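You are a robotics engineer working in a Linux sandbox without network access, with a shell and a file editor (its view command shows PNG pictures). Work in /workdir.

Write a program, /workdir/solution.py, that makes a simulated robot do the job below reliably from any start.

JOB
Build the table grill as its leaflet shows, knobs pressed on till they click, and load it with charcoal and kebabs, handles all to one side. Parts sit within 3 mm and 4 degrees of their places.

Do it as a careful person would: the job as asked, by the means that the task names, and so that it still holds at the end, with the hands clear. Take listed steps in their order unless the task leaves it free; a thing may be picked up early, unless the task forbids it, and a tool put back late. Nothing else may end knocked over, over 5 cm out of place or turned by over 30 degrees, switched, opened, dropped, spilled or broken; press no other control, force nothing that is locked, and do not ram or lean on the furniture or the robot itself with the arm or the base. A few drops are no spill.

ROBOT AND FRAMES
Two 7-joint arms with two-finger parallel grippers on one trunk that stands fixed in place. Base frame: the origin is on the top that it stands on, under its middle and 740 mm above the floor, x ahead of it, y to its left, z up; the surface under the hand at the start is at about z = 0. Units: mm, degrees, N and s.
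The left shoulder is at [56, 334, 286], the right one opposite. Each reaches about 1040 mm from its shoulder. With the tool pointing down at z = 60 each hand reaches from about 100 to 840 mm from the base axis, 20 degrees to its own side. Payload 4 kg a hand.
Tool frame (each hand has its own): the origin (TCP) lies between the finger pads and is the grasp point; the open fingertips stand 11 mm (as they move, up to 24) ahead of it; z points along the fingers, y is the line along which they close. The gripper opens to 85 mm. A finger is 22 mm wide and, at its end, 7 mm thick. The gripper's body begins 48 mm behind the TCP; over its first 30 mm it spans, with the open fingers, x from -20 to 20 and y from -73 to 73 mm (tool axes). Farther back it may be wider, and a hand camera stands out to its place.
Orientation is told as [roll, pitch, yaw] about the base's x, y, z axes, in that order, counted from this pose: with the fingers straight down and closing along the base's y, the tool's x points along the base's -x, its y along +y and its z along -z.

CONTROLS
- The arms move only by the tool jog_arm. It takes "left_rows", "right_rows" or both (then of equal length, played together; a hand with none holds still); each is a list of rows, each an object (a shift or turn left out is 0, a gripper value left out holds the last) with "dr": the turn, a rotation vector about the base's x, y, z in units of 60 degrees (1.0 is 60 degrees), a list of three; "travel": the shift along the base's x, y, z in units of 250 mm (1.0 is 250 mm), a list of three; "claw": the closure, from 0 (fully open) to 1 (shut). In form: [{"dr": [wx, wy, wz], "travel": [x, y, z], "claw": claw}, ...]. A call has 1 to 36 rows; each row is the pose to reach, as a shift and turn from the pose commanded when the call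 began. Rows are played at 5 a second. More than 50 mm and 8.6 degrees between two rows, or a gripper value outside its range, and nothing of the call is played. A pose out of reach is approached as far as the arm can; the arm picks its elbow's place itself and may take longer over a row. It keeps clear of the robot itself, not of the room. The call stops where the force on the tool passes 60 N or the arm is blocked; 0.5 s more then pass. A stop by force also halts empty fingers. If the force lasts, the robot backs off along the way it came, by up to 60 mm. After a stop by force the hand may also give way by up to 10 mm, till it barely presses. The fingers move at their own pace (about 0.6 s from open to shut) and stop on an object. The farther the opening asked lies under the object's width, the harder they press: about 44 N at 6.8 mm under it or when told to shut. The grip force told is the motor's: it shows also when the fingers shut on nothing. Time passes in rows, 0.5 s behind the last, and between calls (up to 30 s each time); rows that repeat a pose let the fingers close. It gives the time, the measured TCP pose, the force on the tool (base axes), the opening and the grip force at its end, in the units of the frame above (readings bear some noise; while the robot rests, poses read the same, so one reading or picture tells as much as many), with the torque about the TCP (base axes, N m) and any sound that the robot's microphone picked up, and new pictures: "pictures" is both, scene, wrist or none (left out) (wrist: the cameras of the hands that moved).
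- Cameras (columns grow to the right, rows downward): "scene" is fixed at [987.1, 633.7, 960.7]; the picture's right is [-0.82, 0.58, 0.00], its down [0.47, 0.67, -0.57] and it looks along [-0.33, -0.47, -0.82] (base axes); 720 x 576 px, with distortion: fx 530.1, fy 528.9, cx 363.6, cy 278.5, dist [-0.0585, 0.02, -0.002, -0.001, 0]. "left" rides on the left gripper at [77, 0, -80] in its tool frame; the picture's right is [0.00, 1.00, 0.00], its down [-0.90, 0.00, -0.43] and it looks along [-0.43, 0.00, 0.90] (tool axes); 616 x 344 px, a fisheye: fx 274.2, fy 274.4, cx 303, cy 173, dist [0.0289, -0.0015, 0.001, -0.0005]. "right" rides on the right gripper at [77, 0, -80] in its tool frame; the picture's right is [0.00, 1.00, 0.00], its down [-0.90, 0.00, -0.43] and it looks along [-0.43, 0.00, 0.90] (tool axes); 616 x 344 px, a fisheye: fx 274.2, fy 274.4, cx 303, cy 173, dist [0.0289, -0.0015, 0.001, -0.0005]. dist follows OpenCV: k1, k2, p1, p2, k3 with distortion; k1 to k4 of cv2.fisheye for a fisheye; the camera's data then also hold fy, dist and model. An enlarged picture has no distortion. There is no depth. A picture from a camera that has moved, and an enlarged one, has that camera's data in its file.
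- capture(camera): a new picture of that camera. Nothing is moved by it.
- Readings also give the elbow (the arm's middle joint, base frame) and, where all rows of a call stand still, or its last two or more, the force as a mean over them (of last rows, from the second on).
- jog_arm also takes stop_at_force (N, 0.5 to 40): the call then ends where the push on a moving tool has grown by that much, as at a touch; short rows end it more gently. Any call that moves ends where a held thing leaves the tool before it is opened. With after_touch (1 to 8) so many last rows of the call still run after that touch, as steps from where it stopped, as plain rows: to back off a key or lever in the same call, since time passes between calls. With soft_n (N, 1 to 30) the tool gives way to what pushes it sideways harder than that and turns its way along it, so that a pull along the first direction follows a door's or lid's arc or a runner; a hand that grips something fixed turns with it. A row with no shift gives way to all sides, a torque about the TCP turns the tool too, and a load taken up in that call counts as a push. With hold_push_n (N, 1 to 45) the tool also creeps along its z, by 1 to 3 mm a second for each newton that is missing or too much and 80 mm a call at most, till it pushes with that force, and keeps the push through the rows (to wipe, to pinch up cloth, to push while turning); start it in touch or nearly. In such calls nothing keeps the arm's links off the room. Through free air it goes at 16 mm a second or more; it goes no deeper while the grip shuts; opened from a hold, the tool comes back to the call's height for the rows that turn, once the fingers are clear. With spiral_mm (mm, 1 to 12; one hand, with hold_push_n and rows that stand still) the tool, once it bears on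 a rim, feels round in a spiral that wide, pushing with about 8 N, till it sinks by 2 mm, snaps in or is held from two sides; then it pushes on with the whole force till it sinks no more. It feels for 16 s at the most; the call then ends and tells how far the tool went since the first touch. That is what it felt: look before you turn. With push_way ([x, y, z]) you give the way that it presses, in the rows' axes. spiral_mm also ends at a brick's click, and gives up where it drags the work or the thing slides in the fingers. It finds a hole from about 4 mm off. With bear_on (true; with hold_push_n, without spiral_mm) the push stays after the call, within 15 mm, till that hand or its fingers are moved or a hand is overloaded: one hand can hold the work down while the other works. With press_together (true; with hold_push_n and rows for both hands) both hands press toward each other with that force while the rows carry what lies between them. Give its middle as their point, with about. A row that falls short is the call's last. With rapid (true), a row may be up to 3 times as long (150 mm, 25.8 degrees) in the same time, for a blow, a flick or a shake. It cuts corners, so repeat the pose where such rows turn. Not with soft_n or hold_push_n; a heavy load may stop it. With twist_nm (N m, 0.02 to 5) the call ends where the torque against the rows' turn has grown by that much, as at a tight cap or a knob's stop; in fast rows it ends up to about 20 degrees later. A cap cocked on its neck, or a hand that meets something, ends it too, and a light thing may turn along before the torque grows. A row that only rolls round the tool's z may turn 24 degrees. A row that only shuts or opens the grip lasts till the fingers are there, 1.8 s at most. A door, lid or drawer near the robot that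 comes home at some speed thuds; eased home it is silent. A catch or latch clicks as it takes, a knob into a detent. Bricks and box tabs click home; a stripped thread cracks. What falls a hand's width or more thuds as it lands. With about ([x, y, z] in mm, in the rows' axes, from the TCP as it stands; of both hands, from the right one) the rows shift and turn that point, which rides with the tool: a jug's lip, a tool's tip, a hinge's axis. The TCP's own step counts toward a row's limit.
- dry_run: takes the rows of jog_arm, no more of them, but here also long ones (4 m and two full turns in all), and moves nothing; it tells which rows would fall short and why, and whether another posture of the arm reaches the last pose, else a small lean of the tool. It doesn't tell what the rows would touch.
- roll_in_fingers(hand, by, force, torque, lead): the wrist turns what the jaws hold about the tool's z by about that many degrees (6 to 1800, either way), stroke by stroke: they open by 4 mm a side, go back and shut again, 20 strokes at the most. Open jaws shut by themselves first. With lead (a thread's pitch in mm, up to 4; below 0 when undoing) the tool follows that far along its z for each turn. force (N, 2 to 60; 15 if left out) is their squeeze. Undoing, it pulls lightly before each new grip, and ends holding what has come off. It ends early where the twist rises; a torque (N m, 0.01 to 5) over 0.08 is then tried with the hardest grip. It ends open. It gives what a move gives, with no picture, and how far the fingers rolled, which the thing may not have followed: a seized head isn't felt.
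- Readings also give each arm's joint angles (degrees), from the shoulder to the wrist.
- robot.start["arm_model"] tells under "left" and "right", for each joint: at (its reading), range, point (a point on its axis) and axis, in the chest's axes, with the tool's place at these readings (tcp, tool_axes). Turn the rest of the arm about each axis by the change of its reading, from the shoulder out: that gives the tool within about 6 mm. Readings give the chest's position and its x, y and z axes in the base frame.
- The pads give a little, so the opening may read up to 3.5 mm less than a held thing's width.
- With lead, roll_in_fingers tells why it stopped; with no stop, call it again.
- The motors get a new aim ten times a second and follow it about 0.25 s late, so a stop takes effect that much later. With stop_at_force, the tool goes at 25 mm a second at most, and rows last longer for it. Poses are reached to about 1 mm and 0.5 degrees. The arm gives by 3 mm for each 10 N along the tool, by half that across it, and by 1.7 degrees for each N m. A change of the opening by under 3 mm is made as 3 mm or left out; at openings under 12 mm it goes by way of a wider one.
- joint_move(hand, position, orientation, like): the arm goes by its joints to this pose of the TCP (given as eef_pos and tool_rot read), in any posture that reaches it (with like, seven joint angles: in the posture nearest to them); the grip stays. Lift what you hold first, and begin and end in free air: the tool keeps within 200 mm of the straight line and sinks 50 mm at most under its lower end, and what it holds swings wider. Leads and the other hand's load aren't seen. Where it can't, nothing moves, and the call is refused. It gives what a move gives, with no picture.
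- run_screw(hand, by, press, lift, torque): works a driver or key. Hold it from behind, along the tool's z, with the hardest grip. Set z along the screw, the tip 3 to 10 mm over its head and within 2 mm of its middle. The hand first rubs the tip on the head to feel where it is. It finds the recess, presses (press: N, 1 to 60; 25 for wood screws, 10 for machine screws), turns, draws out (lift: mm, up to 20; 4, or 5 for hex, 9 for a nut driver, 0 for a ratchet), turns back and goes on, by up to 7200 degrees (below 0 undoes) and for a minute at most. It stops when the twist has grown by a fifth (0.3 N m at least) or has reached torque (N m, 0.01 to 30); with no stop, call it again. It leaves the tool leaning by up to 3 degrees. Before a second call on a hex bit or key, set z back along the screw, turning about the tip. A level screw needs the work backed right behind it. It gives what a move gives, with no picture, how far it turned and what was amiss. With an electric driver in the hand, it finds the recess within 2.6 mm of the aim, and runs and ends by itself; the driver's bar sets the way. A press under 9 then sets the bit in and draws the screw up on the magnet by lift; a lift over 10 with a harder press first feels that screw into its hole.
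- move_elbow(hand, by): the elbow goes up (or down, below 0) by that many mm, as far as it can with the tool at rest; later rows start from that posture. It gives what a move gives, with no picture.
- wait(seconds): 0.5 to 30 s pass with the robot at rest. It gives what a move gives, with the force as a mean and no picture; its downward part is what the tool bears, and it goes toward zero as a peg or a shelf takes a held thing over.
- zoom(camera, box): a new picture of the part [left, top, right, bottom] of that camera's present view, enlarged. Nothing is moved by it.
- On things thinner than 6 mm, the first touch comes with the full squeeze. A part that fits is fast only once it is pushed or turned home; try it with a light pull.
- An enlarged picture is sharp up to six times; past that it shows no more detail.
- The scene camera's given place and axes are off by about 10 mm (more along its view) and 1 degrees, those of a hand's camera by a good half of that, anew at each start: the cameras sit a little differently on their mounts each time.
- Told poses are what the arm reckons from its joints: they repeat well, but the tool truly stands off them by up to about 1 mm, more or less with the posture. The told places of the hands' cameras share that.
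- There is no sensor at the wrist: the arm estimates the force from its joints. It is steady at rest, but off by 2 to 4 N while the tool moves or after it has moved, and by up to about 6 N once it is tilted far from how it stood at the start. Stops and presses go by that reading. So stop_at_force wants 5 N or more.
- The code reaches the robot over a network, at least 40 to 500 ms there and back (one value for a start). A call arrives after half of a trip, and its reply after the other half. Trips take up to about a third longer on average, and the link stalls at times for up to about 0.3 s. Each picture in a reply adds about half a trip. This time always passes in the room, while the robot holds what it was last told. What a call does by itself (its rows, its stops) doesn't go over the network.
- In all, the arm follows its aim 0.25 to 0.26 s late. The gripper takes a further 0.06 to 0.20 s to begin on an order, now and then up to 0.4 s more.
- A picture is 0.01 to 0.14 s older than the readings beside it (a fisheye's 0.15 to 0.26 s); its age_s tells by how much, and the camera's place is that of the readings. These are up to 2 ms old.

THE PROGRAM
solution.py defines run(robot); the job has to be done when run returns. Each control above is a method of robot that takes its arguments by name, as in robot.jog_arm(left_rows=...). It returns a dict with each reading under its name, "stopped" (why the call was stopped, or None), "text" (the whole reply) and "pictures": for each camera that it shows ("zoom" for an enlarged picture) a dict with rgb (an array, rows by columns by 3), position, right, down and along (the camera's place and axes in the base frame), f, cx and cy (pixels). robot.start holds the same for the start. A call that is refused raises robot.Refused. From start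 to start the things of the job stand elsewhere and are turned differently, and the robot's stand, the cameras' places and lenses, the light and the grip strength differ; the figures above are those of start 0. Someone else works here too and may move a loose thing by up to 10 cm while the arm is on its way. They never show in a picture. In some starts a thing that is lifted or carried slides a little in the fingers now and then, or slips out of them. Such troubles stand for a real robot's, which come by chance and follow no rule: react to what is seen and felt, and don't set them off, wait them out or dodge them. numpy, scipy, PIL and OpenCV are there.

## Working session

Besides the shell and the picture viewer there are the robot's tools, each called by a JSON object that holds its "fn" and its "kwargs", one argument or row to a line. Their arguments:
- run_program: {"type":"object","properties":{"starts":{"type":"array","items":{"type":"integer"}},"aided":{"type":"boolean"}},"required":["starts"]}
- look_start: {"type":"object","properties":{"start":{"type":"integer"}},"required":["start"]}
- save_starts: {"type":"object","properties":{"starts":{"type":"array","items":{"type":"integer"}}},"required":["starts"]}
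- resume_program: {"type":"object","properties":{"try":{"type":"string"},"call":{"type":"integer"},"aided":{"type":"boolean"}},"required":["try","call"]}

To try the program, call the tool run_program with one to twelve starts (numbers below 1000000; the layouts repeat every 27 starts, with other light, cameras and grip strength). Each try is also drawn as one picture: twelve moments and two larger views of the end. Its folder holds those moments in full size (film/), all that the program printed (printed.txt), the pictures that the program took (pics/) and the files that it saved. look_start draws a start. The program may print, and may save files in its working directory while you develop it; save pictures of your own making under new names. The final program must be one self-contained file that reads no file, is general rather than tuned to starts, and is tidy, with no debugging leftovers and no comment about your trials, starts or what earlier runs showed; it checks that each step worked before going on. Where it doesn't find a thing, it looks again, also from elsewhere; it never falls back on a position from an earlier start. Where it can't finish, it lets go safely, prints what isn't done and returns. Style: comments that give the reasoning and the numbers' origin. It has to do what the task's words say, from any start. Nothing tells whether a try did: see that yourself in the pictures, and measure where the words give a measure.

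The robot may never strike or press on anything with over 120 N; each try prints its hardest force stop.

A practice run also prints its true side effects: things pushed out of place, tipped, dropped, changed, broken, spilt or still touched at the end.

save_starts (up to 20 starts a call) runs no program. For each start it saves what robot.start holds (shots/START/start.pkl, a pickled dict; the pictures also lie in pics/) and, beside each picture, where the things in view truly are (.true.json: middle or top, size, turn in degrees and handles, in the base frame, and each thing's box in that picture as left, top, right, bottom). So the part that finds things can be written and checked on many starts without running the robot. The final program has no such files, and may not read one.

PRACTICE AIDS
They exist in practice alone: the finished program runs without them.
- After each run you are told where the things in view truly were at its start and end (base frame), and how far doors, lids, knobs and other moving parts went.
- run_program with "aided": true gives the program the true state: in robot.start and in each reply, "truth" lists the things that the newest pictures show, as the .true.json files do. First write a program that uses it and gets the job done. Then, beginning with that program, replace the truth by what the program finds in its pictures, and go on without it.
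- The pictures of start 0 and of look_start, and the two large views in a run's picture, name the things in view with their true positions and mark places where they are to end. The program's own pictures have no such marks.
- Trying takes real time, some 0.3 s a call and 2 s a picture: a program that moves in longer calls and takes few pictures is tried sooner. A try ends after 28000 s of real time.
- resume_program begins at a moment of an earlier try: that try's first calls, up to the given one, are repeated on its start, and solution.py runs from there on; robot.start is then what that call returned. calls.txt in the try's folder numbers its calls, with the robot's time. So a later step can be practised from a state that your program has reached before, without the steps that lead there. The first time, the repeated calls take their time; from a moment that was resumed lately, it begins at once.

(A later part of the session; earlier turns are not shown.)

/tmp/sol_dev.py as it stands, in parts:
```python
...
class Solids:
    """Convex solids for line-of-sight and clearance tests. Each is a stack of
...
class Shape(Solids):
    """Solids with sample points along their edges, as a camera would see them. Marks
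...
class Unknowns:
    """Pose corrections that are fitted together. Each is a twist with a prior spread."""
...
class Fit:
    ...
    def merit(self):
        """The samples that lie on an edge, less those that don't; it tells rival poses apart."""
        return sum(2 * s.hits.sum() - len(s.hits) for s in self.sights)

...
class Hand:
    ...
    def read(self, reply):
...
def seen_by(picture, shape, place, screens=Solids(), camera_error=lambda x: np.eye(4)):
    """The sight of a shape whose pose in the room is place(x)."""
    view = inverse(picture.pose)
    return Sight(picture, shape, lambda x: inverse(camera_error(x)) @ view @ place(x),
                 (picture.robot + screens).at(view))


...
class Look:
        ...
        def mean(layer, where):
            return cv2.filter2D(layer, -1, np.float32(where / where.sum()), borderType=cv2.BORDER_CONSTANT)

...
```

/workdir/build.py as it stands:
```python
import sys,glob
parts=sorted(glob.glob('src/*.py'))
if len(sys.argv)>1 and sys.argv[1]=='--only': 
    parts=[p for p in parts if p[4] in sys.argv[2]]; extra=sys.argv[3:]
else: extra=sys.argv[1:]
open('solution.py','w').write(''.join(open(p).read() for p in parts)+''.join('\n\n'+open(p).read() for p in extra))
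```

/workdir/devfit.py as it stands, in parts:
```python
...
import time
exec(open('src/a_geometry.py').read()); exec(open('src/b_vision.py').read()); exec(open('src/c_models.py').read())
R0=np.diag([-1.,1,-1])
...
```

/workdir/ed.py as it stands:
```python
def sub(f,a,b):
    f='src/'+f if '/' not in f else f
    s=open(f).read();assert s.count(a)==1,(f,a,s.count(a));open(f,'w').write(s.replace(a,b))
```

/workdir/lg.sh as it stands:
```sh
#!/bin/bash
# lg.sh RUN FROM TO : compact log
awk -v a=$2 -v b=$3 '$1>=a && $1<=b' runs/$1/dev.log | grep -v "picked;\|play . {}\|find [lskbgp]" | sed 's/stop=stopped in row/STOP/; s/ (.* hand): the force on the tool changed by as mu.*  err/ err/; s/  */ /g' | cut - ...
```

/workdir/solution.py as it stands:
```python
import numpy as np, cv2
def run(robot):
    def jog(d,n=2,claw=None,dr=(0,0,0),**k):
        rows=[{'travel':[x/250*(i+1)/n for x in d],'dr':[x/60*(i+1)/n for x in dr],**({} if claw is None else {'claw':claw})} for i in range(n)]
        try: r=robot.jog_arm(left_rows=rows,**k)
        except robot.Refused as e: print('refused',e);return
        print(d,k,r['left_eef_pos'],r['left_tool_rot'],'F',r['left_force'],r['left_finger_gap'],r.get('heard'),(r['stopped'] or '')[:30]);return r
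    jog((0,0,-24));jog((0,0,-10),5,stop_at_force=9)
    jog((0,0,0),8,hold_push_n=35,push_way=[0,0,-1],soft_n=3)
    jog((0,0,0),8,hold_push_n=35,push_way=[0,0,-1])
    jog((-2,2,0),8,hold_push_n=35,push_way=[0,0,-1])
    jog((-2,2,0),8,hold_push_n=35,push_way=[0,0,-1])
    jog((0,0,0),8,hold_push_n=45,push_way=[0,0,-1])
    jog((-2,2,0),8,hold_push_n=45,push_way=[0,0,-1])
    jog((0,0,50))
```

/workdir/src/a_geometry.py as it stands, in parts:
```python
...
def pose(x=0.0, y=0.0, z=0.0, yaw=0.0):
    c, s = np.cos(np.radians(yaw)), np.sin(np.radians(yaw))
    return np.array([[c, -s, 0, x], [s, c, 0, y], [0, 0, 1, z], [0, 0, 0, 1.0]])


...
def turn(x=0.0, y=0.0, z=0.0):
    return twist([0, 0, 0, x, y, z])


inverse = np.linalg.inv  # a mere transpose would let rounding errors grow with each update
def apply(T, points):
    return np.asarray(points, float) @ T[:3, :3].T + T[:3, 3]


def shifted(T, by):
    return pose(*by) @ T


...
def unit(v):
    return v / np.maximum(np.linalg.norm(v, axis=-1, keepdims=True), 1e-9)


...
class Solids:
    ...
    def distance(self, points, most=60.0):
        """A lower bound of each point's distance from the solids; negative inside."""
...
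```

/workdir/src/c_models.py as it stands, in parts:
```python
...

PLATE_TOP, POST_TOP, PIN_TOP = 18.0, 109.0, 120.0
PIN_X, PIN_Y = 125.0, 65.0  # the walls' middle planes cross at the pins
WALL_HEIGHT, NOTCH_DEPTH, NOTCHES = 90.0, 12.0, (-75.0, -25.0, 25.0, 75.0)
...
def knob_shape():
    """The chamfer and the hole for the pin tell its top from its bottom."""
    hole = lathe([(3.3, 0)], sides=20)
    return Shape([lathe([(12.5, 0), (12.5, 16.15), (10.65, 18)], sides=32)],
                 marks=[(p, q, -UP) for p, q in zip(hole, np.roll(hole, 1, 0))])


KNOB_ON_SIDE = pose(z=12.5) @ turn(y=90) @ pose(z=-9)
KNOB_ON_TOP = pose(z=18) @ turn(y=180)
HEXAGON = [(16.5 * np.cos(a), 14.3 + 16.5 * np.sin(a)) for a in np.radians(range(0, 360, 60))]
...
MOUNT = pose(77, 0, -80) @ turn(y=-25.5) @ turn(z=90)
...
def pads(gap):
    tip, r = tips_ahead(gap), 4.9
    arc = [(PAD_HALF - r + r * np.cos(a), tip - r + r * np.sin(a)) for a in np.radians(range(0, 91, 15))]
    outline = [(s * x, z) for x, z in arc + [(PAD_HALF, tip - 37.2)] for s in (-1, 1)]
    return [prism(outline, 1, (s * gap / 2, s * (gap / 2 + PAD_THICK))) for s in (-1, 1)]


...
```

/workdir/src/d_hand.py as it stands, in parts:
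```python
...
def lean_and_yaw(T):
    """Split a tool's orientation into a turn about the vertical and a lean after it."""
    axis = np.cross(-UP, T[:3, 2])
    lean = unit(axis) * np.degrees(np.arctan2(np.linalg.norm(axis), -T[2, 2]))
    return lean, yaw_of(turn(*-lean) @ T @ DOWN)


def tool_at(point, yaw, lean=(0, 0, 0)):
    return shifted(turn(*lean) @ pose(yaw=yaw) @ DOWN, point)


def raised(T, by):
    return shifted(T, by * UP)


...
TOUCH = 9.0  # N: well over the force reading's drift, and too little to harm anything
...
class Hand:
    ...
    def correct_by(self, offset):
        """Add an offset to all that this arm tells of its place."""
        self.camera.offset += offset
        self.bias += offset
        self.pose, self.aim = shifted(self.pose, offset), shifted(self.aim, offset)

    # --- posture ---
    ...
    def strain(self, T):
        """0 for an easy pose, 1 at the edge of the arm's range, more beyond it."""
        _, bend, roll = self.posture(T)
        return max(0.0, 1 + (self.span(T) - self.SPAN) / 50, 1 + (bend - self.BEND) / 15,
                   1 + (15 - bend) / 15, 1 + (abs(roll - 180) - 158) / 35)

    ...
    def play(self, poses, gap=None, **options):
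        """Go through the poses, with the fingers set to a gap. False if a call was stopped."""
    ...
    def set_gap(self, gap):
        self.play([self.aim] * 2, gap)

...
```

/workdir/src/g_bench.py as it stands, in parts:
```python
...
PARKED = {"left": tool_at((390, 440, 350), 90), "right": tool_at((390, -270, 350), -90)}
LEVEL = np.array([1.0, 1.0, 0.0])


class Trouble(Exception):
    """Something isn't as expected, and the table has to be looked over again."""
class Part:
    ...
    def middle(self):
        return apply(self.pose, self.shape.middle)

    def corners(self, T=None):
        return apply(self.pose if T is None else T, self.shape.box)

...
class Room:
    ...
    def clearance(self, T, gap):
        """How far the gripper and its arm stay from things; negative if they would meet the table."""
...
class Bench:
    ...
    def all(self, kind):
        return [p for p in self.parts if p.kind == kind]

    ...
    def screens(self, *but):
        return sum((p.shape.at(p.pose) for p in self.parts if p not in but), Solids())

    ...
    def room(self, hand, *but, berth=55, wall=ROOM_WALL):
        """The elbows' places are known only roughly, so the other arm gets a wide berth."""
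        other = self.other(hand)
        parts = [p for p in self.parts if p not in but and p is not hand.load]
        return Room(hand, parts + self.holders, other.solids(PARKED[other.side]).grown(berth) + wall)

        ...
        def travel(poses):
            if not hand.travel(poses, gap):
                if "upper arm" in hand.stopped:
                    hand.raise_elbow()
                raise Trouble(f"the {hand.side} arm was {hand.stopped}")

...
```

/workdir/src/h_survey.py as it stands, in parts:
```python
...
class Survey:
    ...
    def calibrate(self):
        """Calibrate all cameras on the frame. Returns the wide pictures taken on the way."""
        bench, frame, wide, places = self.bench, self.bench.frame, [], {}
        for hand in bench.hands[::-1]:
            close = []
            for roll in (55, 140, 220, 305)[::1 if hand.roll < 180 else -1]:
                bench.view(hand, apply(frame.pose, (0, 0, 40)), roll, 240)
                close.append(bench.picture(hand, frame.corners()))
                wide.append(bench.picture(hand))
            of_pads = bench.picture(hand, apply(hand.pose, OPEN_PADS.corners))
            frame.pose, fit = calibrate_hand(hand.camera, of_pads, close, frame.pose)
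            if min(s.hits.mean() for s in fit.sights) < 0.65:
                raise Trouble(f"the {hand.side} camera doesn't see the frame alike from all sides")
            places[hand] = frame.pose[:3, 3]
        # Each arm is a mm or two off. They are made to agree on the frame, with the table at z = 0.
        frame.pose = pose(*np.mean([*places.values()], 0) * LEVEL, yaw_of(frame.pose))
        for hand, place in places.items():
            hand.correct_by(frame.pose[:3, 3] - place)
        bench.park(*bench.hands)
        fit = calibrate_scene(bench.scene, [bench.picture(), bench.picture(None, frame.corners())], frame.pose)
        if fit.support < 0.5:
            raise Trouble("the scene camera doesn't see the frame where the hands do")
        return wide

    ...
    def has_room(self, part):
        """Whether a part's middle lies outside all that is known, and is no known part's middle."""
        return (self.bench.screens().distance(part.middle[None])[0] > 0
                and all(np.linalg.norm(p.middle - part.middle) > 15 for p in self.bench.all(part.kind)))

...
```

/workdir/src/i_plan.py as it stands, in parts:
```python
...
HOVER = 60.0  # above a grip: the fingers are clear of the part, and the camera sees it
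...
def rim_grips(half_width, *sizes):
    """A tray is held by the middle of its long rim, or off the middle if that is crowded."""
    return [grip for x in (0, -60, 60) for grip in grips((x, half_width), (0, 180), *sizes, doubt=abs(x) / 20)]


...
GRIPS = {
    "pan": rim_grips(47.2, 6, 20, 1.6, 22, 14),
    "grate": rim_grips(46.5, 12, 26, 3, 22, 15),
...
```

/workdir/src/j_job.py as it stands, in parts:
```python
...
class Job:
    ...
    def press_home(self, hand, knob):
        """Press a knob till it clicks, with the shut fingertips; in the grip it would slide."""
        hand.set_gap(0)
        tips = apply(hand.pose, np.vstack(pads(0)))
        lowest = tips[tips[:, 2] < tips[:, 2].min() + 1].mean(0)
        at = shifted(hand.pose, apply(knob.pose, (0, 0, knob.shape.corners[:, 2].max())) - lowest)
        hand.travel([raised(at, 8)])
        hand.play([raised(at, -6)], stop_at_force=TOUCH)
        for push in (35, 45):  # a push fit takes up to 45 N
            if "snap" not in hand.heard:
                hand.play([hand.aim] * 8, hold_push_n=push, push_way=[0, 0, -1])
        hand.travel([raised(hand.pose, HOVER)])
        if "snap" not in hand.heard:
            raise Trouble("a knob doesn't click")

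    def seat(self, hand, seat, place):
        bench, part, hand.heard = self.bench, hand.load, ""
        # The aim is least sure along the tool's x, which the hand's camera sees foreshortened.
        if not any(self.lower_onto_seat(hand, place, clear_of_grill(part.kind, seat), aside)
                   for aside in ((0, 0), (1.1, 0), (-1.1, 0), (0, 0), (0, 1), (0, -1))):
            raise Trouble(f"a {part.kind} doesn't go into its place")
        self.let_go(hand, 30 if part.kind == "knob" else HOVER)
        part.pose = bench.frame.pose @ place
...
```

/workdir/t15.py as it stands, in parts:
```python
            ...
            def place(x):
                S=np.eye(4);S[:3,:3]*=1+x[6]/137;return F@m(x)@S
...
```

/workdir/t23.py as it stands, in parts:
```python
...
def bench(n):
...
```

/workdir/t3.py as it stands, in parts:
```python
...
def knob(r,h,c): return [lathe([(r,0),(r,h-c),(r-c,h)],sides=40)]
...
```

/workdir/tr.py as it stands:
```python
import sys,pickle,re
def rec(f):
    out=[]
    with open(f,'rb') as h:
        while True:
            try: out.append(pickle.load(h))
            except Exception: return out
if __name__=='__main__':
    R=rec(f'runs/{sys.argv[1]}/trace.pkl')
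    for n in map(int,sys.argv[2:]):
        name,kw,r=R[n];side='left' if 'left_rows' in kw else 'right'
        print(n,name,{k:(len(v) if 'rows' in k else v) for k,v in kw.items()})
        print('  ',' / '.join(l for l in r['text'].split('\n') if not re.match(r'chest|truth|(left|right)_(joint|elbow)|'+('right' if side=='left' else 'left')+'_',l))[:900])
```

```bash
cd /workdir; python build.py dev/trace.py; cat > t51.py <<'E'
import sys,os,numpy as np
run=os.path.abspath('runs/'+sys.argv[1]);os.makedirs('/tmp/mock',exist_ok=True);sol=os.path.abspath('solution.py');os.chdir('/tmp/mock')
g={'__name__':'m'};exec(compile(open(sol).read(),sol,'exec'),g);globals().update({k:v for k,v in g.items() if k!='run'})
ch=g['calibrate_hand']
def c2(camera,pads,pics,frame):
    F,fit=ch(camera,pads,pics,frame)
    for lo,hi in ((50.4,53.4),):
      for h in (20,21,22,23,24,25,26,27):
        rails=[box((-80.5,80.5),(lo,hi),(18,h))];sh=Shape(rails+[r*[-1,-1,1] for r in rails]+[box((-137,137),(-77,77),(16,18))],keep=lambda p,t:(np.abs(p[:,1])<60)&(np.abs(p[:,0])<100))
        u=Unknowns();m=u.add(0.01,0);f=Fit([seen_by(p,sh,lambda x:F@m(x),SHAPES['frame'].at(F) if 0 else Solids()) for p in pics],u.sigma)
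        print(camera.name,h,f.merit(),'%.2f'%f.support,end=' | ')
      print()
    return F,fit
g['calibrate_hand']=c2
g['REC']=g['Recorder'](None,run+'/trace.pkl',48,False)
try: g['_run'](g['REC'])
except g['EndOfRecord'] as e: pass
E
for r in 024_start19 024_start7 024_start18; do python t51.py $r | grep -v Not; done
```

```text
right 20 474 0.83 | right 21 442 0.76 | right 22 372 0.67 | right 23 350 0.64 | right 24 356 0.63 | right 25 364 0.63 | right 26 362 0.62 | right 27 346 0.60 | 
left 20 430 0.86 | left 21 474 0.86 | left 22 380 0.73 | left 23 318 0.66 | left 24 316 0.65 | left 25 316 0.65 | left 26 326 0.66 | left 27 318 0.64 | 
right 20 578 0.87 | right 21 642 0.96 | right 22 624 0.93 | right 23 632 0.94 | right 24 602 0.90 | right 25 596 0.89 | right 26 582 0.87 | right 27 496 0.84 | 
left 20 568 0.86 | left 21 584 0.88 | left 22 584 0.88 | left 23 564 0.85 | left 24 546 0.82 | left 25 546 0.82 | left 26 540 0.81 | left 27 466 0.79 | 
right 20 591 0.91 | right 21 501 0.78 | right 22 487 0.76 | right 23 495 0.77 | right 24 499 0.78 | right 25 401 0.64 | right 26 416 0.65 | right 27 402 0.64 | 
left 20 503 0.79 | left 21 473 0.74 | left 22 475 0.74 | left 23 453 0.72 | left 24 375 0.61 | left 25 351 0.58 | left 26 338 0.58 | left 27 306 0.58 | 
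```

```bash
cd /workdir; python - <<'E'
from ed import sub
sub('j_job.py','''        hand.set_gap(0)
        tips = apply(hand.pose, np.vstack(pads(0)))
        lowest = tips[tips[:, 2] < tips[:, 2].min() + 1].mean(0)
        at = shifted(hand.pose, apply(knob.pose, (0, 0, knob.shape.corners[:, 2].max())) - lowest)
        hand.travel([raised(at, 8)])
        hand.play([raised(at, -6)], stop_at_force=TOUCH)
        for push in (35, 45):  # a push fit takes up to 45 N
            if "snap" not in hand.heard:
                hand.play([hand.aim] * 8, hold_push_n=push, push_way=[0, 0, -1])
        hand.travel([raised(hand.pose, HOVER)])
        if "snap" not in hand.heard:
            raise Trouble("a knob doesn't click")
''','''        hand.set_gap(0)
        room, (lean, yaw) = self.bench.room(hand, knob), lean_and_yaw(hand.pose)
        for share in (0, 0.25, 0.5, 0.75, 1):  # as upright as the reach and the room allow
            T = tool_at((0, 0, 0), yaw, share * lean)
            tips = apply(T, np.vstack(pads(0)))
            lowest = tips[tips[:, 2] < tips[:, 2].min() + 1].mean(0)
            at = shifted(T, apply(knob.pose, (0, 0, KNOB_HEIGHT)) - lowest)
            if hand.strain(raised(at, 30)) < 0.6 and room.clearance(at, 0) > 10:
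                break
        for push in (35, 45, 45):  # a push fit takes up to 45 N
            hand.travel([raised(at, 20), raised(at, 8)])
            hand.play([raised(at, -6)], stop_at_force=TOUCH)
            # The arm spreads under the push. Unless the tool gives way to that, the
            # knob is pushed sideways too, and jams on its pin.
            hand.play([hand.aim] * 8, hold_push_n=push, push_way=[0, 0, -1], soft_n=3)
            hand.travel([raised(hand.pose, HOVER)])
            if "snap" in hand.heard:
                return
        raise Trouble("a knob doesn't click")
''')
sub('c_models.py','''PLATE_TOP, POST_TOP, PIN_TOP = 18.0, 109.0, 120.0
''','''PLATE_TOP, POST_TOP, PIN_TOP, KNOB_HEIGHT = 18.0, 109.0, 120.0, 18.0
''')
sub('c_models.py','(10.65, 18)]','(10.65, KNOB_HEIGHT)]')
sub('c_models.py','''KNOB_ON_SIDE = pose(z=12.5) @ turn(y=90) @ pose(z=-9)
KNOB_ON_TOP = pose(z=18) @ turn(y=180)''','''KNOB_ON_SIDE = pose(z=12.5) @ turn(y=90) @ pose(z=-KNOB_HEIGHT / 2)
KNOB_ON_TOP = pose(z=KNOB_HEIGHT) @ turn(y=180)''')
sub('h_survey.py','''        return (self.bench.screens().distance(part.middle[None])[0] > 0
''','''        pins = self.bench.all("frame") if part.kind == "knob" else []
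        return (self.bench.screens(*pins).distance(part.middle[None])[0] > 0
''')
sub('h_survey.py','''        """Whether a part's middle lies outside all that is known, and is no known part's middle."""''',
'''        """Whether a part's middle is no known part's middle, and lies outside all that is known.
        A knob's may lie in a pin."""''')
sub('h_survey.py','''        # Each arm is a mm or two off. They are made to agree on the frame, with the table at z = 0.
''','''        # Each arm is a mm or two off. They are made to agree on the frame, with the table at z = 0.
''')
sub('d_hand.py','''        """Add an offset to all that this arm tells of its place."""
        self.camera.offset += offset
        self.bias += offset
        self.pose, self.aim = shifted(self.pose, offset), shifted(self.aim, offset)
''','''        """Add an offset to where this hand sees things. The level part is the arm's error. The
        height is the camera's, as the pads tell its place along the tool only roughly."""
        self.camera.correction = inverse(MOUNT) @ pose(z=-offset[2]) @ MOUNT @ self.camera.correction
        offset = offset * LEVEL
        self.camera.offset += offset
        self.bias += offset
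        self.pose, self.aim = shifted(self.pose, offset), shifted(self.aim, offset)
''')
sub('g_bench.py','''LEVEL = np.array([1.0, 1.0, 0.0])
''','')
sub('i_plan.py','rim_grips(47.2, 6, 20, 1.6, 22, 14),','rim_grips(47.2, 7.5, 20, 1.6, 22, 14),  # any lower, a finger lands on a rail')
E
grep -n "^UP" src/a_geometry.py; cat src/a_geometry.py | sed -n 1,198p; grep -n "\[1, 1, 0\]" src/*.py
```

```text
13:UP = np.array([0.0, 0.0, 1.0])
import copy
import functools
import itertools

import cv2
import numpy as np
from scipy.spatial import ConvexHull
from scipy.spatial.transform import Rotation

# ----------------------------------------------------------------------------
# Poses are 4 x 4 matrices; lengths are in mm and angles in degrees.
# ----------------------------------------------------------------------------
UP = np.array([0.0, 0.0, 1.0])


def pose(x=0.0, y=0.0, z=0.0, yaw=0.0):
    c, s = np.cos(np.radians(yaw)), np.sin(np.radians(yaw))
    return np.array([[c, -s, 0, x], [s, c, 0, y], [0, 0, 1, z], [0, 0, 0, 1.0]])


def from_axes(axes, origin=(0, 0, 0)):
    T = np.eye(4)
    T[:3, :3], T[:3, 3] = axes, origin
    return T


def twist(v):
    """The pose of a shift v[:3] and a rotation vector v[3:]."""
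    return from_axes(cv2.Rodrigues(np.radians(np.array(v[3:6], float)))[0], v[:3])


def turn(x=0.0, y=0.0, z=0.0):
    return twist([0, 0, 0, x, y, z])


inverse = np.linalg.inv  # a mere transpose would let rounding errors grow with each update


def apply(T, points):
    return np.asarray(points, float) @ T[:3, :3].T + T[:3, 3]


def shifted(T, by):
    return pose(*by) @ T


def rotation_vector(R):
    return Rotation.from_matrix(R[:3, :3]).as_rotvec(degrees=True)


def yaw_of(T):
    return np.degrees(np.arctan2(T[1, 0], T[0, 0]))


def tilt_of(T):
    """How far a pose's z axis is from the vertical, either way up."""
    return np.degrees(np.arccos(np.clip(abs(T[2, 2]), 0, 1)))


def wrap(angle, period=360.0):
    return (angle + period / 2) % period - period / 2


def unit(v):
    return v / np.maximum(np.linalg.norm(v, axis=-1, keepdims=True), 1e-9)


def difference(A, B):
    """The twist, in A's own axes, that leads from pose A to pose B."""
    D = inverse(A) @ B
    return np.r_[D[:3, 3], rotation_vector(D)]


def apart(A, B):
    """Distance and angle between two poses."""
    return np.linalg.norm(A[:3, 3] - B[:3, 3]), np.linalg.norm(rotation_vector(A @ inverse(B)))


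# ----------------------------------------------------------------------------
# Shapes are unions of convex solids, each given by its corner points.
# ----------------------------------------------------------------------------
def box(xs, ys, zs):
    return np.array(list(itertools.product(xs, ys, zs)), float)


def lathe(profile, centre=(0, 0), sides=24):
    """A solid of revolution about z, from (radius, z) pairs."""
    a = np.linspace(0, 2 * np.pi, sides, endpoint=False)
    return np.array([(centre[0] + r * np.cos(t), centre[1] + r * np.sin(t), z)
                     for r, z in profile for t in a])


def bounding_box(corners):
    return box(*zip(corners.min(0), corners.max(0)))


class Solids:
    """Convex solids for line-of-sight and clearance tests. Each is a stack of
    half-spaces, with a ball round it that spares most points the full test."""

    def __init__(self, parts=()):
        self.parts = list(parts)

    @staticmethod
    def of(solids):
        parts = []
        for corners in solids:
            middle = (corners.min(0) + corners.max(0)) / 2
            planes = np.unique(ConvexHull(corners).equations.round(6), axis=0)
            parts.append((planes, middle, np.linalg.norm(corners - middle, axis=1).max()))
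        return Solids(parts)

    def at(self, T):
        back = inverse(T)
        return Solids((planes @ back, apply(T, middle), radius) for planes, middle, radius in self.parts)

    def grown(self, by):
        return Solids((planes - [0, 0, 0, by], middle, radius + 2 * by) for planes, middle, radius in self.parts)

    def __add__(self, other):
        return Solids(self.parts + other.parts)

    def hide(self, points, eye):
        """Which points have a solid between them and the eye."""
        hidden = np.zeros(len(points), bool)
        lengths, rays = np.linalg.norm(eye - points, axis=1), unit(eye - points)
        for planes, middle, radius in self.parts:
            away = eye - middle
            near = np.flatnonzero((rays @ away) ** 2 > away @ away - radius ** 2)
            if len(near):
                height = points[near] @ planes[:, :3].T + planes[:, 3] + 0.02
                slope = rays[near] @ planes[:, :3].T
                t = -height / np.where(np.abs(slope) < 1e-9, 1e-9, slope)
                enter = np.where(slope < -1e-9, t, -np.inf).max(1)
                leave = np.where(slope >= -1e-9, t, np.inf).min(1)
                # A ray begins 0.3 mm off its point, so that a face doesn't hide its own edge.
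                hidden[near] |= np.maximum(enter, 0.3) < np.minimum(leave, lengths[near])
        return hidden

    def distance(self, points, most=60.0):
        """A lower bound of each point's distance from the solids; negative inside."""
        best = np.full(len(points), most)
        low, high = points.min(0), points.max(0)
        for planes, middle, radius in self.parts:
            if np.linalg.norm(middle - np.clip(middle, low, high)) < radius + most:
                best = np.minimum(best, (planes[:, :3] @ points.T + planes[:, 3:]).max(0))
        return best


class Shape(Solids):
    """Solids with sample points along their edges, as a camera would see them. Marks
    are lines on a face, each given by its two ends and the face's normal."""

    def __init__(self, solids, step=4.0, keep=None, marks=()):
        super().__init__(Solids.of(solids).parts)
        self.corners = np.vstack(solids)
        self.box = bounding_box(self.corners)
        self.middle = self.box.mean(0)
        boxes = [bounding_box(s) if len(s) > 8 else s for s in solids]  # for quick tests of clearance
        self.bulk, self.bulk_corners = Solids.of(boxes), np.vstack(boxes)
        rows = []
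        for i, corners in enumerate(solids):
            edges = np.array(list(self._edge_samples(ConvexHull(corners), step)))
            others = Solids(self.parts[:i] + self.parts[i + 1:])
            rows.append(edges[others.distance(edges[:, 0]) > 0.05])  # seams don't show
        rows = np.vstack(rows)
        if keep is not None:
            rows = rows[keep(rows[:, 0], rows[:, 1])]
        # Facets of a round surface meet at under 20 degrees and show only in outline.
        self.creased = np.r_[np.sum(rows[:, 2] * rows[:, 3], 1) < np.cos(np.radians(20)), np.ones(len(marks), bool)]
        rows = np.array([*rows, *(((p + q) / 2, unit(q - p), normal, normal) for p, q, normal in marks)])
        self.points, self.tangents, self.face_a, self.face_b = rows.transpose(1, 0, 2)

    @staticmethod
    def _edge_samples(hull, step):
        for a, neighbours in enumerate(hull.neighbors):
            for k, b in enumerate(neighbours):
                na, nb = hull.equations[a, :3], hull.equations[b, :3]
                if a < b and na @ nb < 0.9999:
                    p, q = hull.points[np.delete(hull.simplices[a], k)]
                    n = max(1, int(np.linalg.norm(q - p) / step))
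                    for t in (np.arange(n) + 0.5) / n:
                        yield p + t * (q - p), unit(q - p), na, nb

    def above(self, height):
        """The same shape with only its edges above a height."""
        top, rows = copy.copy(self), self.points[:, 2] > height
        for name in ("points", "tangents", "face_a", "face_b", "creased"):
            setattr(top, name, getattr(self, name)[rows])
        return top

    def edges_from(self, eye):
        """Indices of the edge samples in view of the eye, and which of them are outline."""
        rays = eye - self.points
        a, b = np.sum(rays * self.face_a, 1) > 0, np.sum(rays * self.face_b, 1) > 0
        seen = np.flatnonzero((a != b) | (a & b & self.creased))
        seen = seen[~self.hide(self.points[seen], eye)]
        return seen, (a != b)[seen]
src/d_hand.py:190:        return shifted(T, -max(excess, 0) * unit(out * [1, 1, 0]))
```

```bash
cd /workdir; ./lg.sh 024_start19 130 460 190 | grep -v "locate [0-4]\.\|play . \[9.0\] err\|measure in hand" | head -90
```

```text
130 inspect True pan [781.6 -241.1 0.0 | 89.8 0.0] -> [783.1 -240.5 -0.4 | 90.1 0.7] 0.65/144 0.97/144 0.74/144 tone 0.94 merits [596] cpu 43
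130 PICK pan right [783.1 -240.5 -0.4 | 90.1 0.7] lean 12 / 12 w 1.6 cpu 43
135 to [0.0 0.0 18.0 | 0.0 0.0]
136 ~ steel ash pan [480.0 75.0 141.0 76.0 1.0]
139 ~ steel ash pan [481.0 75.0 136.0 76.0 0.0]
140 ~ steel ash pan [481.0 76.0 31.0 76.0 1.0]
140 play r [9.0] STOP 35 err [-0.1 0.4 4.7] F [1.4 -0.3 -1.8] M [0.6 2.1 1.4] gap 2.6 G 30
146 ~ steel ash pan [482.0 76.0 28.0 76.0 0.0]
150 measure SEATED [0.9 -0.3 0.5 -0.5 0.3 -0.1] TRUE [1.2 -0.7 0.0] (meas [1.0 -0.2 0.5]) tilt 0 frame [0.1 0.2 0.5 0.0] 0.91/115 0.85/351 1.00/112 0.94/594 
162 measure REVIEW [2.5 0.8 1.7 -2.4 -0.7 0.4] TRUE [1.2 -0.7 0.0] (meas [2.4 1.2 1.7]) tilt 0 frame [-0.7 -1.8 -0.9 -0.0] 1.00/144 0.87/658 1.00/182 0.89/721 0.90/135 0.92/722 
162 PICK pan left [482.2 76.3 18.9 | -103.7 2.4] lean 2 / 0 w 1.6 cpu 49
167 to [0.0 0.0 18.0 | 0.0 0.0]
172 ~ steel ash pan [482.0 74.0 28.0 -104.0 0.0]
176 measure SEATED [-1.5 0.6 -1.6 0.3 0.1 0.1] TRUE [-1.2 0.7 0.0] (meas [-1.5 0.5 -1.6]) tilt 0 frame [0.5 -0.1 1.7 0.0] 1.00/116 0.83/422 0.99/112 0.95/569 
187 measure REVIEW [0.2 2.0 0.3 0.2 -0.6 0.6] TRUE [-1.2 0.7 0.0] (meas [0.1 2.0 0.3]) tilt 0 frame [-0.3 -1.4 -1.3 -0.0] 1.00/144 0.89/679 0.99/138 0.90/751 0.90/135 0.94/662 
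187 PICK grate left [432.8 362.1 0.0 | -89.2 0.0] lean 0 / 0 w 3 cpu 54
189 locate 5.4 [5.2 -0.0 -0.2] 0.82/116 across 0.55
192 to [0.0 0.0 32.0 | 180.0 0.0]
193 ~ iron coal grate [484.0 78.0 144.0 76.0 1.0]
196 ~ iron coal grate [482.0 75.0 139.0 76.0 0.0]
197 ~ iron coal grate [482.0 75.0 45.0 76.0 0.0]
201 measure SEATED [0.0 -0.2 0.4 -0.3 -0.2 -0.0] TRUE [0.0 0.0 -3.0] (meas [0.0 0.1 0.4]) tilt 0 frame [-0.6 0.1 -0.3 0.1] 0.85/117 0.86/348 1.00/103 0.95/500 
212 measure REVIEW [0.3 -0.2 -0.7 -0.5 0.0 0.0] TRUE [0.0 0.0 -3.0] (meas [-0.3 0.1 -0.7]) tilt 0 frame [0.7 -1.5 0.5 -0.0] 0.75/144 0.95/570 0.66/144 0.92/699 0.72/144 0.88/559 
212 PICK long wall right [577.3 -249.7 10.0 | 88.0 0.0] lean 0 / 0 w 3 cpu 58
218 to [0.0 -65.0 18.0 | 180.0 0.0]
219 ~ long grill wall [546.0 59.0 177.0 -104.0 0.0]
222 ~ long grill wall [545.0 59.0 172.0 -104.0 0.0]
223 ~ long grill wall [545.0 59.0 63.0 -104.0 0.0]
227 measure SEATED [-0.3 -0.3 0.9 -0.1 -0.1 0.3] TRUE [-0.3 0.0 0.0] (meas [0.3 0.2 0.9]) tilt 0 frame [-0.7 -0.0 -0.6 0.0] 0.99/196 0.84/318 1.00/131 0.95/512 
227 PICK long wall right [536.0 -247.5 10.0 | 87.8 0.0] lean 0 / 0 w 3 cpu 60
232 to [0.0 65.0 18.0 | 180.0 0.0]
233 ~ long grill wall [419.0 89.0 176.0 -104.0 0.0]
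236 ~ long grill wall [419.0 91.0 171.0 -104.0 0.0]
237 ~ long grill wall [419.0 91.0 63.0 -104.0 0.0]
241 measure SEATED [0.2 -0.2 0.1 -0.4 -0.1 0.2] TRUE [0.3 -0.0 0.0] (meas [-0.1 -0.2 0.1]) tilt 0 frame [-0.1 -0.1 0.3 -0.0] 0.98/198 0.82/286 1.00/125 0.96/485 
252 measure REVIEW [0.5 0.1 -0.1 0.1 -0.0 0.0] TRUE [-0.3 0.0 0.0] (meas [-0.5 0.0 -0.1]) tilt 0 frame [-0.0 0.4 -0.8 0.0] 0.76/178 0.87/553 0.93/181 0.93/460 0.96/177 0.90/577 
252 measure REVIEW [-0.2 -0.6 1.0 -0.9 -0.0 0.1] TRUE [0.3 -0.0 0.0] (meas [0.2 -0.1 1.0]) tilt 0 frame [0.0 -0.3 -0.4 -0.0] 0.97/189 0.87/549 0.99/203 0.92/483 0.99/156 0.89/590 
252 PICK short wall right [619.7 -251.3 10.0 | -92.2 0.0] lean 24 / 24 w 3 cpu 63
258 to [125.0 0.0 18.0 | -90.0 0.0]
259 ~ short grill wall [658.0 -252.0 55.0 88.0 0.0]
259 ~ short grill wall [510.0 197.0 176.0 166.0 0.0]
262 ~ short grill wall [512.0 196.0 171.0 165.0 0.0]
263 ~ short grill wall [512.0 196.0 63.0 166.0 0.0]
267 measure SEATED [0.4 0.5 0.4 0.0 -0.4 -0.2] TRUE [0.6 0.4 0.0] (meas [0.5 -0.1 0.4]) tilt 0 frame [0.2 -0.0 1.0 0.0] 0.92/93 0.81/234 0.97/76 0.95/457 
267 PICK short wall right [660.4 -252.5 10.0 | 88.7 0.0] lean 0 / 0 w 3 cpu 65
273 to [-125.0 0.0 18.0 | 90.0 0.0]
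274 ~ short grill wall [660.0 -253.0 55.0 88.0 6.0]
274 TROUBLE in drive the right arm was stopped in row 4 (right hand): the held thing left the tool; the commanded pose is now the m 0.98/129 0.97
296 frame again [0.0 -0.0 -0.0 0.0 -0.0 -0.0] 0.88
296 suggest short wall 0 0.60[554.3 55.3 75.8] 0.60[551.1 40.2 75.6]
296 suggest short wall 15 0.66[405.2 30.6 75.8] 0.61[412.8 60.3 76.1]
306 inspect True short wall [531.2 17.1 10.0 | 76.5 0.0] -> [523.9 10.0 19.9 | 76.3 5.3] 0.60/81 0.73/103 0.71/75 tone 0.81 merits [156] cpu 73
315 measure REVIEW [0.0 0.7 0.7 0.2 -0.2 -0.5] TRUE [0.6 0.4 0.0] (meas [0.5 0.2 0.7]) tilt 0 frame [0.2 -0.1 -0.3 0.1] 0.92/73 0.87/480 0.97/80 0.87/358 1.00/87 0.91/469 
315 measure REVIEW [54.6 73.4 0.0 5.2 5.8 89.7] frame [0.1 0.1 -0.0 -0.0] 0.67/51 0.87/485 0.59/70 0.89/353 0.65/85 0.91/466 
315 PICK short wall left [522.7 11.4 18.1 | -104.1 7.1] lean 7 / 0 w 3 cpu 76
319 TROUBLE in locate a short wall isn't where it was 0.56/50 0.61
334 swing right [194.1 -259.8 679.0] -> [195.9 -221.9 669.0] fault 50 -> 0
342 frame again [-0.0 0.0 0.0 -0.0 -0.0 0.0] 0.87
342 is_there True leaflet [346.3 80.2 0.0 | 0.6 0.0] 0.68 0.73 tone 0.81
342 suggest short wall 0 0.60[663.7 -252.5 87.4] 0.51[537.7 36.9 76.1]
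342 suggest short wall 15 0.51[435.0 139.1 77.8] 0.50[545.9 66.9 75.8]
351 inspect True short wall [663.7 -252.5 10.0 | 87.4 0.0] -> [655.8 -253.3 11.2 | 88.4 5.6] 0.77/142 0.96/142 0.88/142 tone 0.94 merits [519] cpu 84
351 PICK short wall right [655.8 -253.3 11.2 | -91.6 5.6] lean 6 / 0 w 3 cpu 84
356 to [-125.0 0.0 18.0 | 90.0 0.0]
357 ~ short grill wall [453.0 -46.0 169.0 -14.0 0.0]
360 ~ short grill wall [451.0 -47.0 172.0 -14.0 0.0]
361 ~ short grill wall [451.0 -46.0 63.0 -14.0 0.0]
365 measure SEATED [0.2 -0.1 0.1 -0.3 0.2 -0.2] TRUE [0.1 0.8 0.0] (meas [-0.1 0.4 0.1]) tilt 0 frame [-0.0 -0.2 0.7 0.0] 1.00/106 0.81/248 0.98/43 0.95/459 
377 measure REVIEW [-1.1 -1.0 2.6 1.6 0.1 0.8] TRUE [0.6 0.4 0.0] (meas [-2.3 1.0 2.5]) tilt 0 frame [0.1 -0.1 -1.3 -0.0] 0.95/44 0.94/387 0.91/43 0.88/342 0.80/79 0.87/477 
377 measure REVIEW [0.7 1.1 0.6 0.6 -0.2 -0.3] TRUE [0.1 0.8 0.0] (meas [-0.6 0.5 0.6]) tilt 0 frame [0.1 -0.0 -0.5 0.0] 1.00/81 0.94/373 0.98/90 0.87/346 0.98/44 0.87/477 
377 PICK knob left [641.7 18.9 0.0 | -90.0 0.0] lean 6 / 6 w 25 cpu 98
379 TROUBLE in locate a knob isn't where it was 0.00/40 0.07
400 frame again [-0.0 0.0 0.0 0.0 0.0 0.0] 0.90
400 suggest knob 0 0.75[590.2 2.9 0.0]
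400 suggest knob 20 
400 suggest knob 45 
400 suggest knob 109 
409 inspect True knob [590.2 2.9 0.0 | 0.0 0.0] -> [589.4 2.4 1.3 | -0.0 0.8] 1.00/40 1.00/40 1.00/40 tone 0.78 merits [242, 105, -13, 23, 26, -16, 26, -19, 21, 28, 11, 6, -8, -17] cpu 105
409 PICK knob left [676.8 92.3 0.0 | 180.0 0.0] lean 6 / 6 w 25 cpu 116
414 to [125.0 -65.0 109.0 | 90.0 0.0]
424 play l [9.0] STOP 1 err [0.0 -0.0 9.9] F [0.1 1.1 0.3] M [-0.8 0.5 -0.1] gap 0.0 G 28
425 play l [35, [0, 0, -1]] snap err [-0.2 0.1 -1.5] F [-11.9 4.5 34.2] M [0.9 5.4 0.1] gap 0.0 G 25
426 PICK knob left [589.4 2.4 1.3 | 150.0 0.8] lean 5 / 6 w 25 cpu 124
431 to [-125.0 65.0 109.0 | 60.0 0.0]
441 play l [9.0] STOP 1 err [0.5 -0.5 9.1] F [-0.4 0.2 -0.1] M [-0.6 -0.7 -0.8] gap 0.0 G 28
442 play l [35, [0, 0, -1]] snap err [-0.1 0.0 -1.7] F [-8.4 11.5 35.3] M [-2.0 -0.1 0.3] gap 0.0 G 25
443 PICK knob left [746.2 25.8 0.0 | 180.0 0.0] lean 18 / 18 w 25 cpu 129
448 to [125.0 65.0 109.0 | 30.0 0.0]
453 play l [9.0] STOP 11 err [0.3 -0.1 2.8] F [-0.2 0.0 -0.7] M [0.5 -0.9 0.7] gap 24.4 G 35
458 play l [9.0] STOP 1 err [0.4 0.5 10.4] F [0.3 1.3 0.2] M [-1.0 -0.7 -0.1] gap 0.0 G 25
```

```bash
cd /workdir; python - <<'E'
from ed import sub
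sub('a_geometry.py','UP = np.array([0.0, 0.0, 1.0])\n','UP, LEVEL = np.array([0.0, 0.0, 1.0]), np.array([1.0, 1.0, 0.0])\n')
sub('d_hand.py','unit(out * [1, 1, 0])','unit(out * LEVEL)')
E
cat t31.py | head -30; python t31.py $(ls runs | grep "^01[4-9]\|^024") 2>&1 | tail -40
```

```text
from tr import rec
import sys,numpy as np
for run in sys.argv[1:]:
    R=rec(f'runs/{run}/trace.pkl')
    for n,(name,kw,r) in enumerate(R):
        if r.get('stopped') and 'left the tool' in str(r['stopped']):
            side='left' if 'left_rows' in kw else 'right'
            p=R[n-1][2]
            print(run,n,side,r['stopped'][:20],len(kw[side+'_rows']),'from',p[side+'_eef_pos'],'at',r[side+'_eef_pos'],'dt %.1f'%(r['t']-p['t']),'gap',p[side+'_finger_gap'],r[side+'_finger_gap'],'G',r[side+'_grasp_force'],r.get('heard'),[round(q['travel'][2]*250) for q in kw[side+'_rows'][:7]])
017_start8 112 left stopped in row 4 (le 15 from [496.1, -153.3, 102.5] at [495.8, -153.2, 242.6] dt 1.5 gap 2.8 0.0 G 32.5 None [47, 93, 140, 140, 140, 140, 140]
017_start8 254 right stopped in row 7 (ri 17 from [803.3, -137.7, 28.9] at [752.6, -118.2, 189.3] dt 2.7 gap 24.8 0.0 G 31.9 thud, thud, thud [40, 80, 120, 160, 160, 160, 160]
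018_start13 327 left stopped in row 6 (le 6 from [643.1, 9.5, 178.6] at [638.1, 14.5, 161.2] dt 1.7 gap 14.0 12.1 G 0.3 None [0, 0, -16, -16, -16, -16]
018_start13 358 left stopped in row 6 (le 6 from [642.0, 7.0, 178.6] at [637.0, 15.0, 165.2] dt 2.0 gap 13.7 12.1 G 0.1 None [7, 7, 7, 7, -13, -13]
018_start14 157 left stopped in row 5 (le 19 from [701.8, 125.7, 27.1] at [698.7, 128.2, 166.8] dt 1.9 gap 24.8 0.0 G 29.7 thud [47, 93, 140, 140, 140, 140, 140]
018_start14 182 left stopped in row 4 (le 15 from [416.9, -54.3, 26.9] at [416.6, -53.4, 168.0] dt 1.3 gap 24.8 0.0 G 29.0 None [47, 93, 140, 140, 140, 140, 140]
018_start15 72 left stopped in row 5 (le 15 from [505.3, 382.3, 36.5] at [506.3, 380.6, 157.2] dt 1.5 gap 2.8 0.0 G 24.0 None [40, 80, 120, 120, 121, 123, 124]
018_start15 345 right stopped in row 14 (r 20 from [693.8, -102.1, 31.9] at [516.6, 80.7, 172.1] dt 3.6 gap 13.6 11.5 G 0.1 None [47, 93, 140, 140, 140, 140, 140]
018_start16 328 left stopped in row 1 (le 15 from [790.0, 394.5, 31.9] at [790.5, 395.1, 69.6] dt 1.3 gap 13.3 13.6 G 8.2 None [47, 93, 140, 140, 140, 140, 140]
018_start16 357 left stopped in row 13 (l 15 from [790.3, 394.2, 32.0] at [645.8, 132.8, 171.7] dt 3.4 gap 13.6 11.2 G 0.2 None [47, 93, 140, 140, 140, 140, 140]
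018_start16 460 left stopped in row 9 (le 12 from [730.3, 139.6, 32.0] at [656.3, 134.2, 172.7] dt 2.6 gap 13.6 12.1 G 0.0 None [47, 93, 140, 140, 140, 140, 140]
018_start17 58 right stopped in row 4 (ri 17 from [668.6, -238.5, 31.6] at [668.4, -238.6, 151.9] dt 1.5 gap 2.8 0.0 G 34.7 None [40, 80, 120, 120, 121, 122, 123]
018_start17 149 right stopped in row 4 (ri 36 from [601.5, -232.4, 103.3] at [601.1, -232.5, 242.6] dt 1.8 gap 2.8 0.0 G 34.7 None [47, 93, 140, 140, 140, 140, 140]
Traceback (most recent call last):
  File "/workdir/t31.py", line 9, in <module>
    print(run,n,side,r['stopped'][:20],len(kw[side+'_rows']),'from',p[side+'_eef_pos'],'at',r[side+'_eef_pos'],'dt %.1f'%(r['t']-p['t']),'gap',p[side+'_finger_gap'],r[side+'_finger_gap'],'G',r[side+'_grasp_force'],r.get('heard'),[round(q['travel'][2]*250) for q in kw[side+'_rows'][:7]])
                                                                    ~^^^^^^^^^^^^^^^^^
KeyError: 'left_eef_pos'
```

```bash
cd /workdir; grep -h -B1 -A6 "left the tool" runs/017*/dev.log runs/018*/dev.log runs/024*/dev.log | grep "~ .*wall" | head -20; echo; grep -n "wall" runs/018_start8/dev.log | tail -20 | cut -c1-200; ls runs/018_start8/film; for r in runs/01[4-8]_* runs/024_*; do echo -n "$r $(grep -c 'left the tool' $r/dev.log 2>/dev/null); "; done
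```

```text
149       ~ short grill wall [559.0 -223.0 55.0 86.0 0.0]
104       ~ short grill wall [542.0 -145.0 55.0 107.0 6.0]
105       ~ long grill wall [426.0 -176.0 21.0 91.0 104.0]
274       ~ short grill wall [660.0 -253.0 55.0 88.0 6.0]

53: 97 PICK long wall right [459.7 -170.2 10.0 | 106.8 0.0] lean 0 w 3 cpu 38
60:104       ~ short grill wall [582.0 -133.0 55.0 107.0 6.0]
61:104       ~ long grill wall [435.0 -175.0 24.0 90.0 104.0]
62:104       ~ short grill wall [542.0 -145.0 55.0 107.0 6.0]
65:105       ~ long grill wall [426.0 -176.0 21.0 91.0 104.0]
66:124 find long wall 0.35/0.55 0.35/0.47
67:124 find short wall +0.56/0.75[585.7 -131.8 10.0 107.5] +0.59/0.69[547.8 -144.1 10.0 106.7] 0.33/0.66
71:124 TROUBLE in next_move a long wall isn't to be seen 1.00/42 1.00/40 1.00/40 1.00/40 0.97
72:143 find long wall 0.36/0.54 0.36/0.53
73:143 find short wall +0.62/0.77[546.0 -142.7 10.0 105.2] +0.60/0.72[586.7 -128.8 10.0 107.2] 0.25/0.61
77:143 TROUBLE in next_move a long wall isn't to be seen 0.95/42 1.00/40 1.00/40 1.00/40 0.99
80:164 find long wall 0.31/0.48 0.29/0.45
81:164 find short wall +0.50/0.80[587.9 -130.8 10.0 106.6] 0.54/0.58 0.29/0.48
85:164 TROUBLE in next_move a long wall isn't to be seen 1.00/40 1.00/40 0.95/40 1.00/40 0.93
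86:183 find long wall 0.34/0.59 0.34/0.58
87:183 find short wall +0.52/0.72[545.4 -144.2 10.0 106.1] 0.48/0.65 0.39/0.53
91:183 TROUBLE in next_move a long wall isn't to be seen 1.00/40 1.00/40 1.00/40 1.00/40 0.97
92:202 find long wall 0.35/0.53 0.35/0.52
93:202 find short wall +0.55/0.72[586.1 -133.2 10.0 107.5] +0.56/0.65[546.6 -144.7 10.0 106.5] 0.31/0.53
97:202 TROUBLE in next_move a long wall isn't to be seen 1.00/42 1.00/40 1.00/40 1.00/40 0.95
00_0s.png
01_34s.png
02_54s.png
03_82s.png
04_109s.png
05_146s.png
06_177s.png
07_226s.png
08_292s.png
09_378s.png
10_444s.png
11_533s.png
runs/014_start0 0; runs/014_start1 0; runs/015_start0 0; runs/015_start1 0; runs/016_start0 0; runs/016_start1 0; runs/016_start2 0; runs/016_start3 0; runs/017_start10 0; runs/017_start11 0; runs/017_start4 0; runs/017_start5 0; runs/017_start6 0; runs/017_start7 0; runs/017_start8 4; runs/017_start9 0; runs/018_start12 0; runs/018_start13 4; runs/018_start14 4; runs/018_start15 4; runs/018_start16 6; runs/018_start17 5; runs/018_start18 4; runs/018_start19 2; runs/018_start7 1; runs/018_start8 2; runs/024_start12 0; runs/024_start18 0; runs/024_start19 2; runs/024_start7 0; 
```

```bash
cd /workdir; sed -n '/^ *10[5-9]\|^ *11[0-9]\|^ *12/p' runs/017_start8/dev.log | cut -c1-170 | head -20; python - <<'E'
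import cv2,numpy as np
from tr import rec
R=rec('runs/018_start8/trace.pkl')
out=[]
for n in range(105,125):
    name,kw,r=R[n]
    if name in('capture','zoom'):
        k=list(r['pictures'])[0];im=cv2.imdecode(r['pictures'][k]['rgb'],1)[:,:,::-1];print(n,name,kw['camera'],im.shape)
        if kw['camera']=='right': out.append(im)
        if kw['camera']=='scene': sc=im
g=np.vstack([np.hstack(out[:2]),np.hstack(out[2:4])]);sc=cv2.resize(sc,(int(sc.shape[1]*688/sc.shape[0]),688))
cv2.imwrite('view/v.png',np.hstack([g,sc]))
E
```

```text
106    measure SEATED [0.5 -0.4 0.2 0.1 -0.1 -0.1] TRUE [0.0 0.0 -3.0] (meas [0.5 -0.4 0.2]) tilt 0 frame [-0.1 0.3 0.0 0.0] 0.72/120 0.88/457 1.00/134 0.91/614 
106 PICK long wall left [498.9 -157.5 10.0 | -73.0 0.0] lean 24 w 3 cpu 58
108    locate 3.7 [1.8 -2.8 -0.2] 1.00/169 across 0.98
109    play l [9.0]   err [0.0 -0.1 -0.4] F [-1.2 0.1 0.6] M [0.5 -1.4 1.2] gap 22.0
110    locate 0.2 [-0.0 0.1 0.0] 1.00/126 across 1.00
111    play l {}   err [0.4 -0.3 0.1] F [-1.0 0.2 0.6] M [0.5 -1.5 0.2] gap 2.8
111    picked; moved [1.8 -2.7 0.0 0.0 0.0 -0.2] 1.00/126
111    to [0.0 -65.0 18.0 | 180.0 0.0]
112    play l {} stop=stopped in row 4 (left hand): the held thing left the tool; the comman  err [-133.7 -267.7 18.4] F [0.0 -0.7 -0.9] M [1.1 0.3 0.9] gap 0.0
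112 TROUBLE in drive the left arm was stopped: stopped in row 4 (left hand): the held thing left the tool; the commanded pose is now the measured one 1.00/126 1.00
107 capture left (344, 616, 3)
109 capture left (344, 616, 3)
111 capture left (344, 616, 3)
113 capture left (344, 616, 3)
116 capture right (344, 616, 3)
118 capture right (344, 616, 3)
120 capture right (344, 616, 3)
122 capture right (344, 616, 3)
124 zoom scene (579, 720, 3)
```

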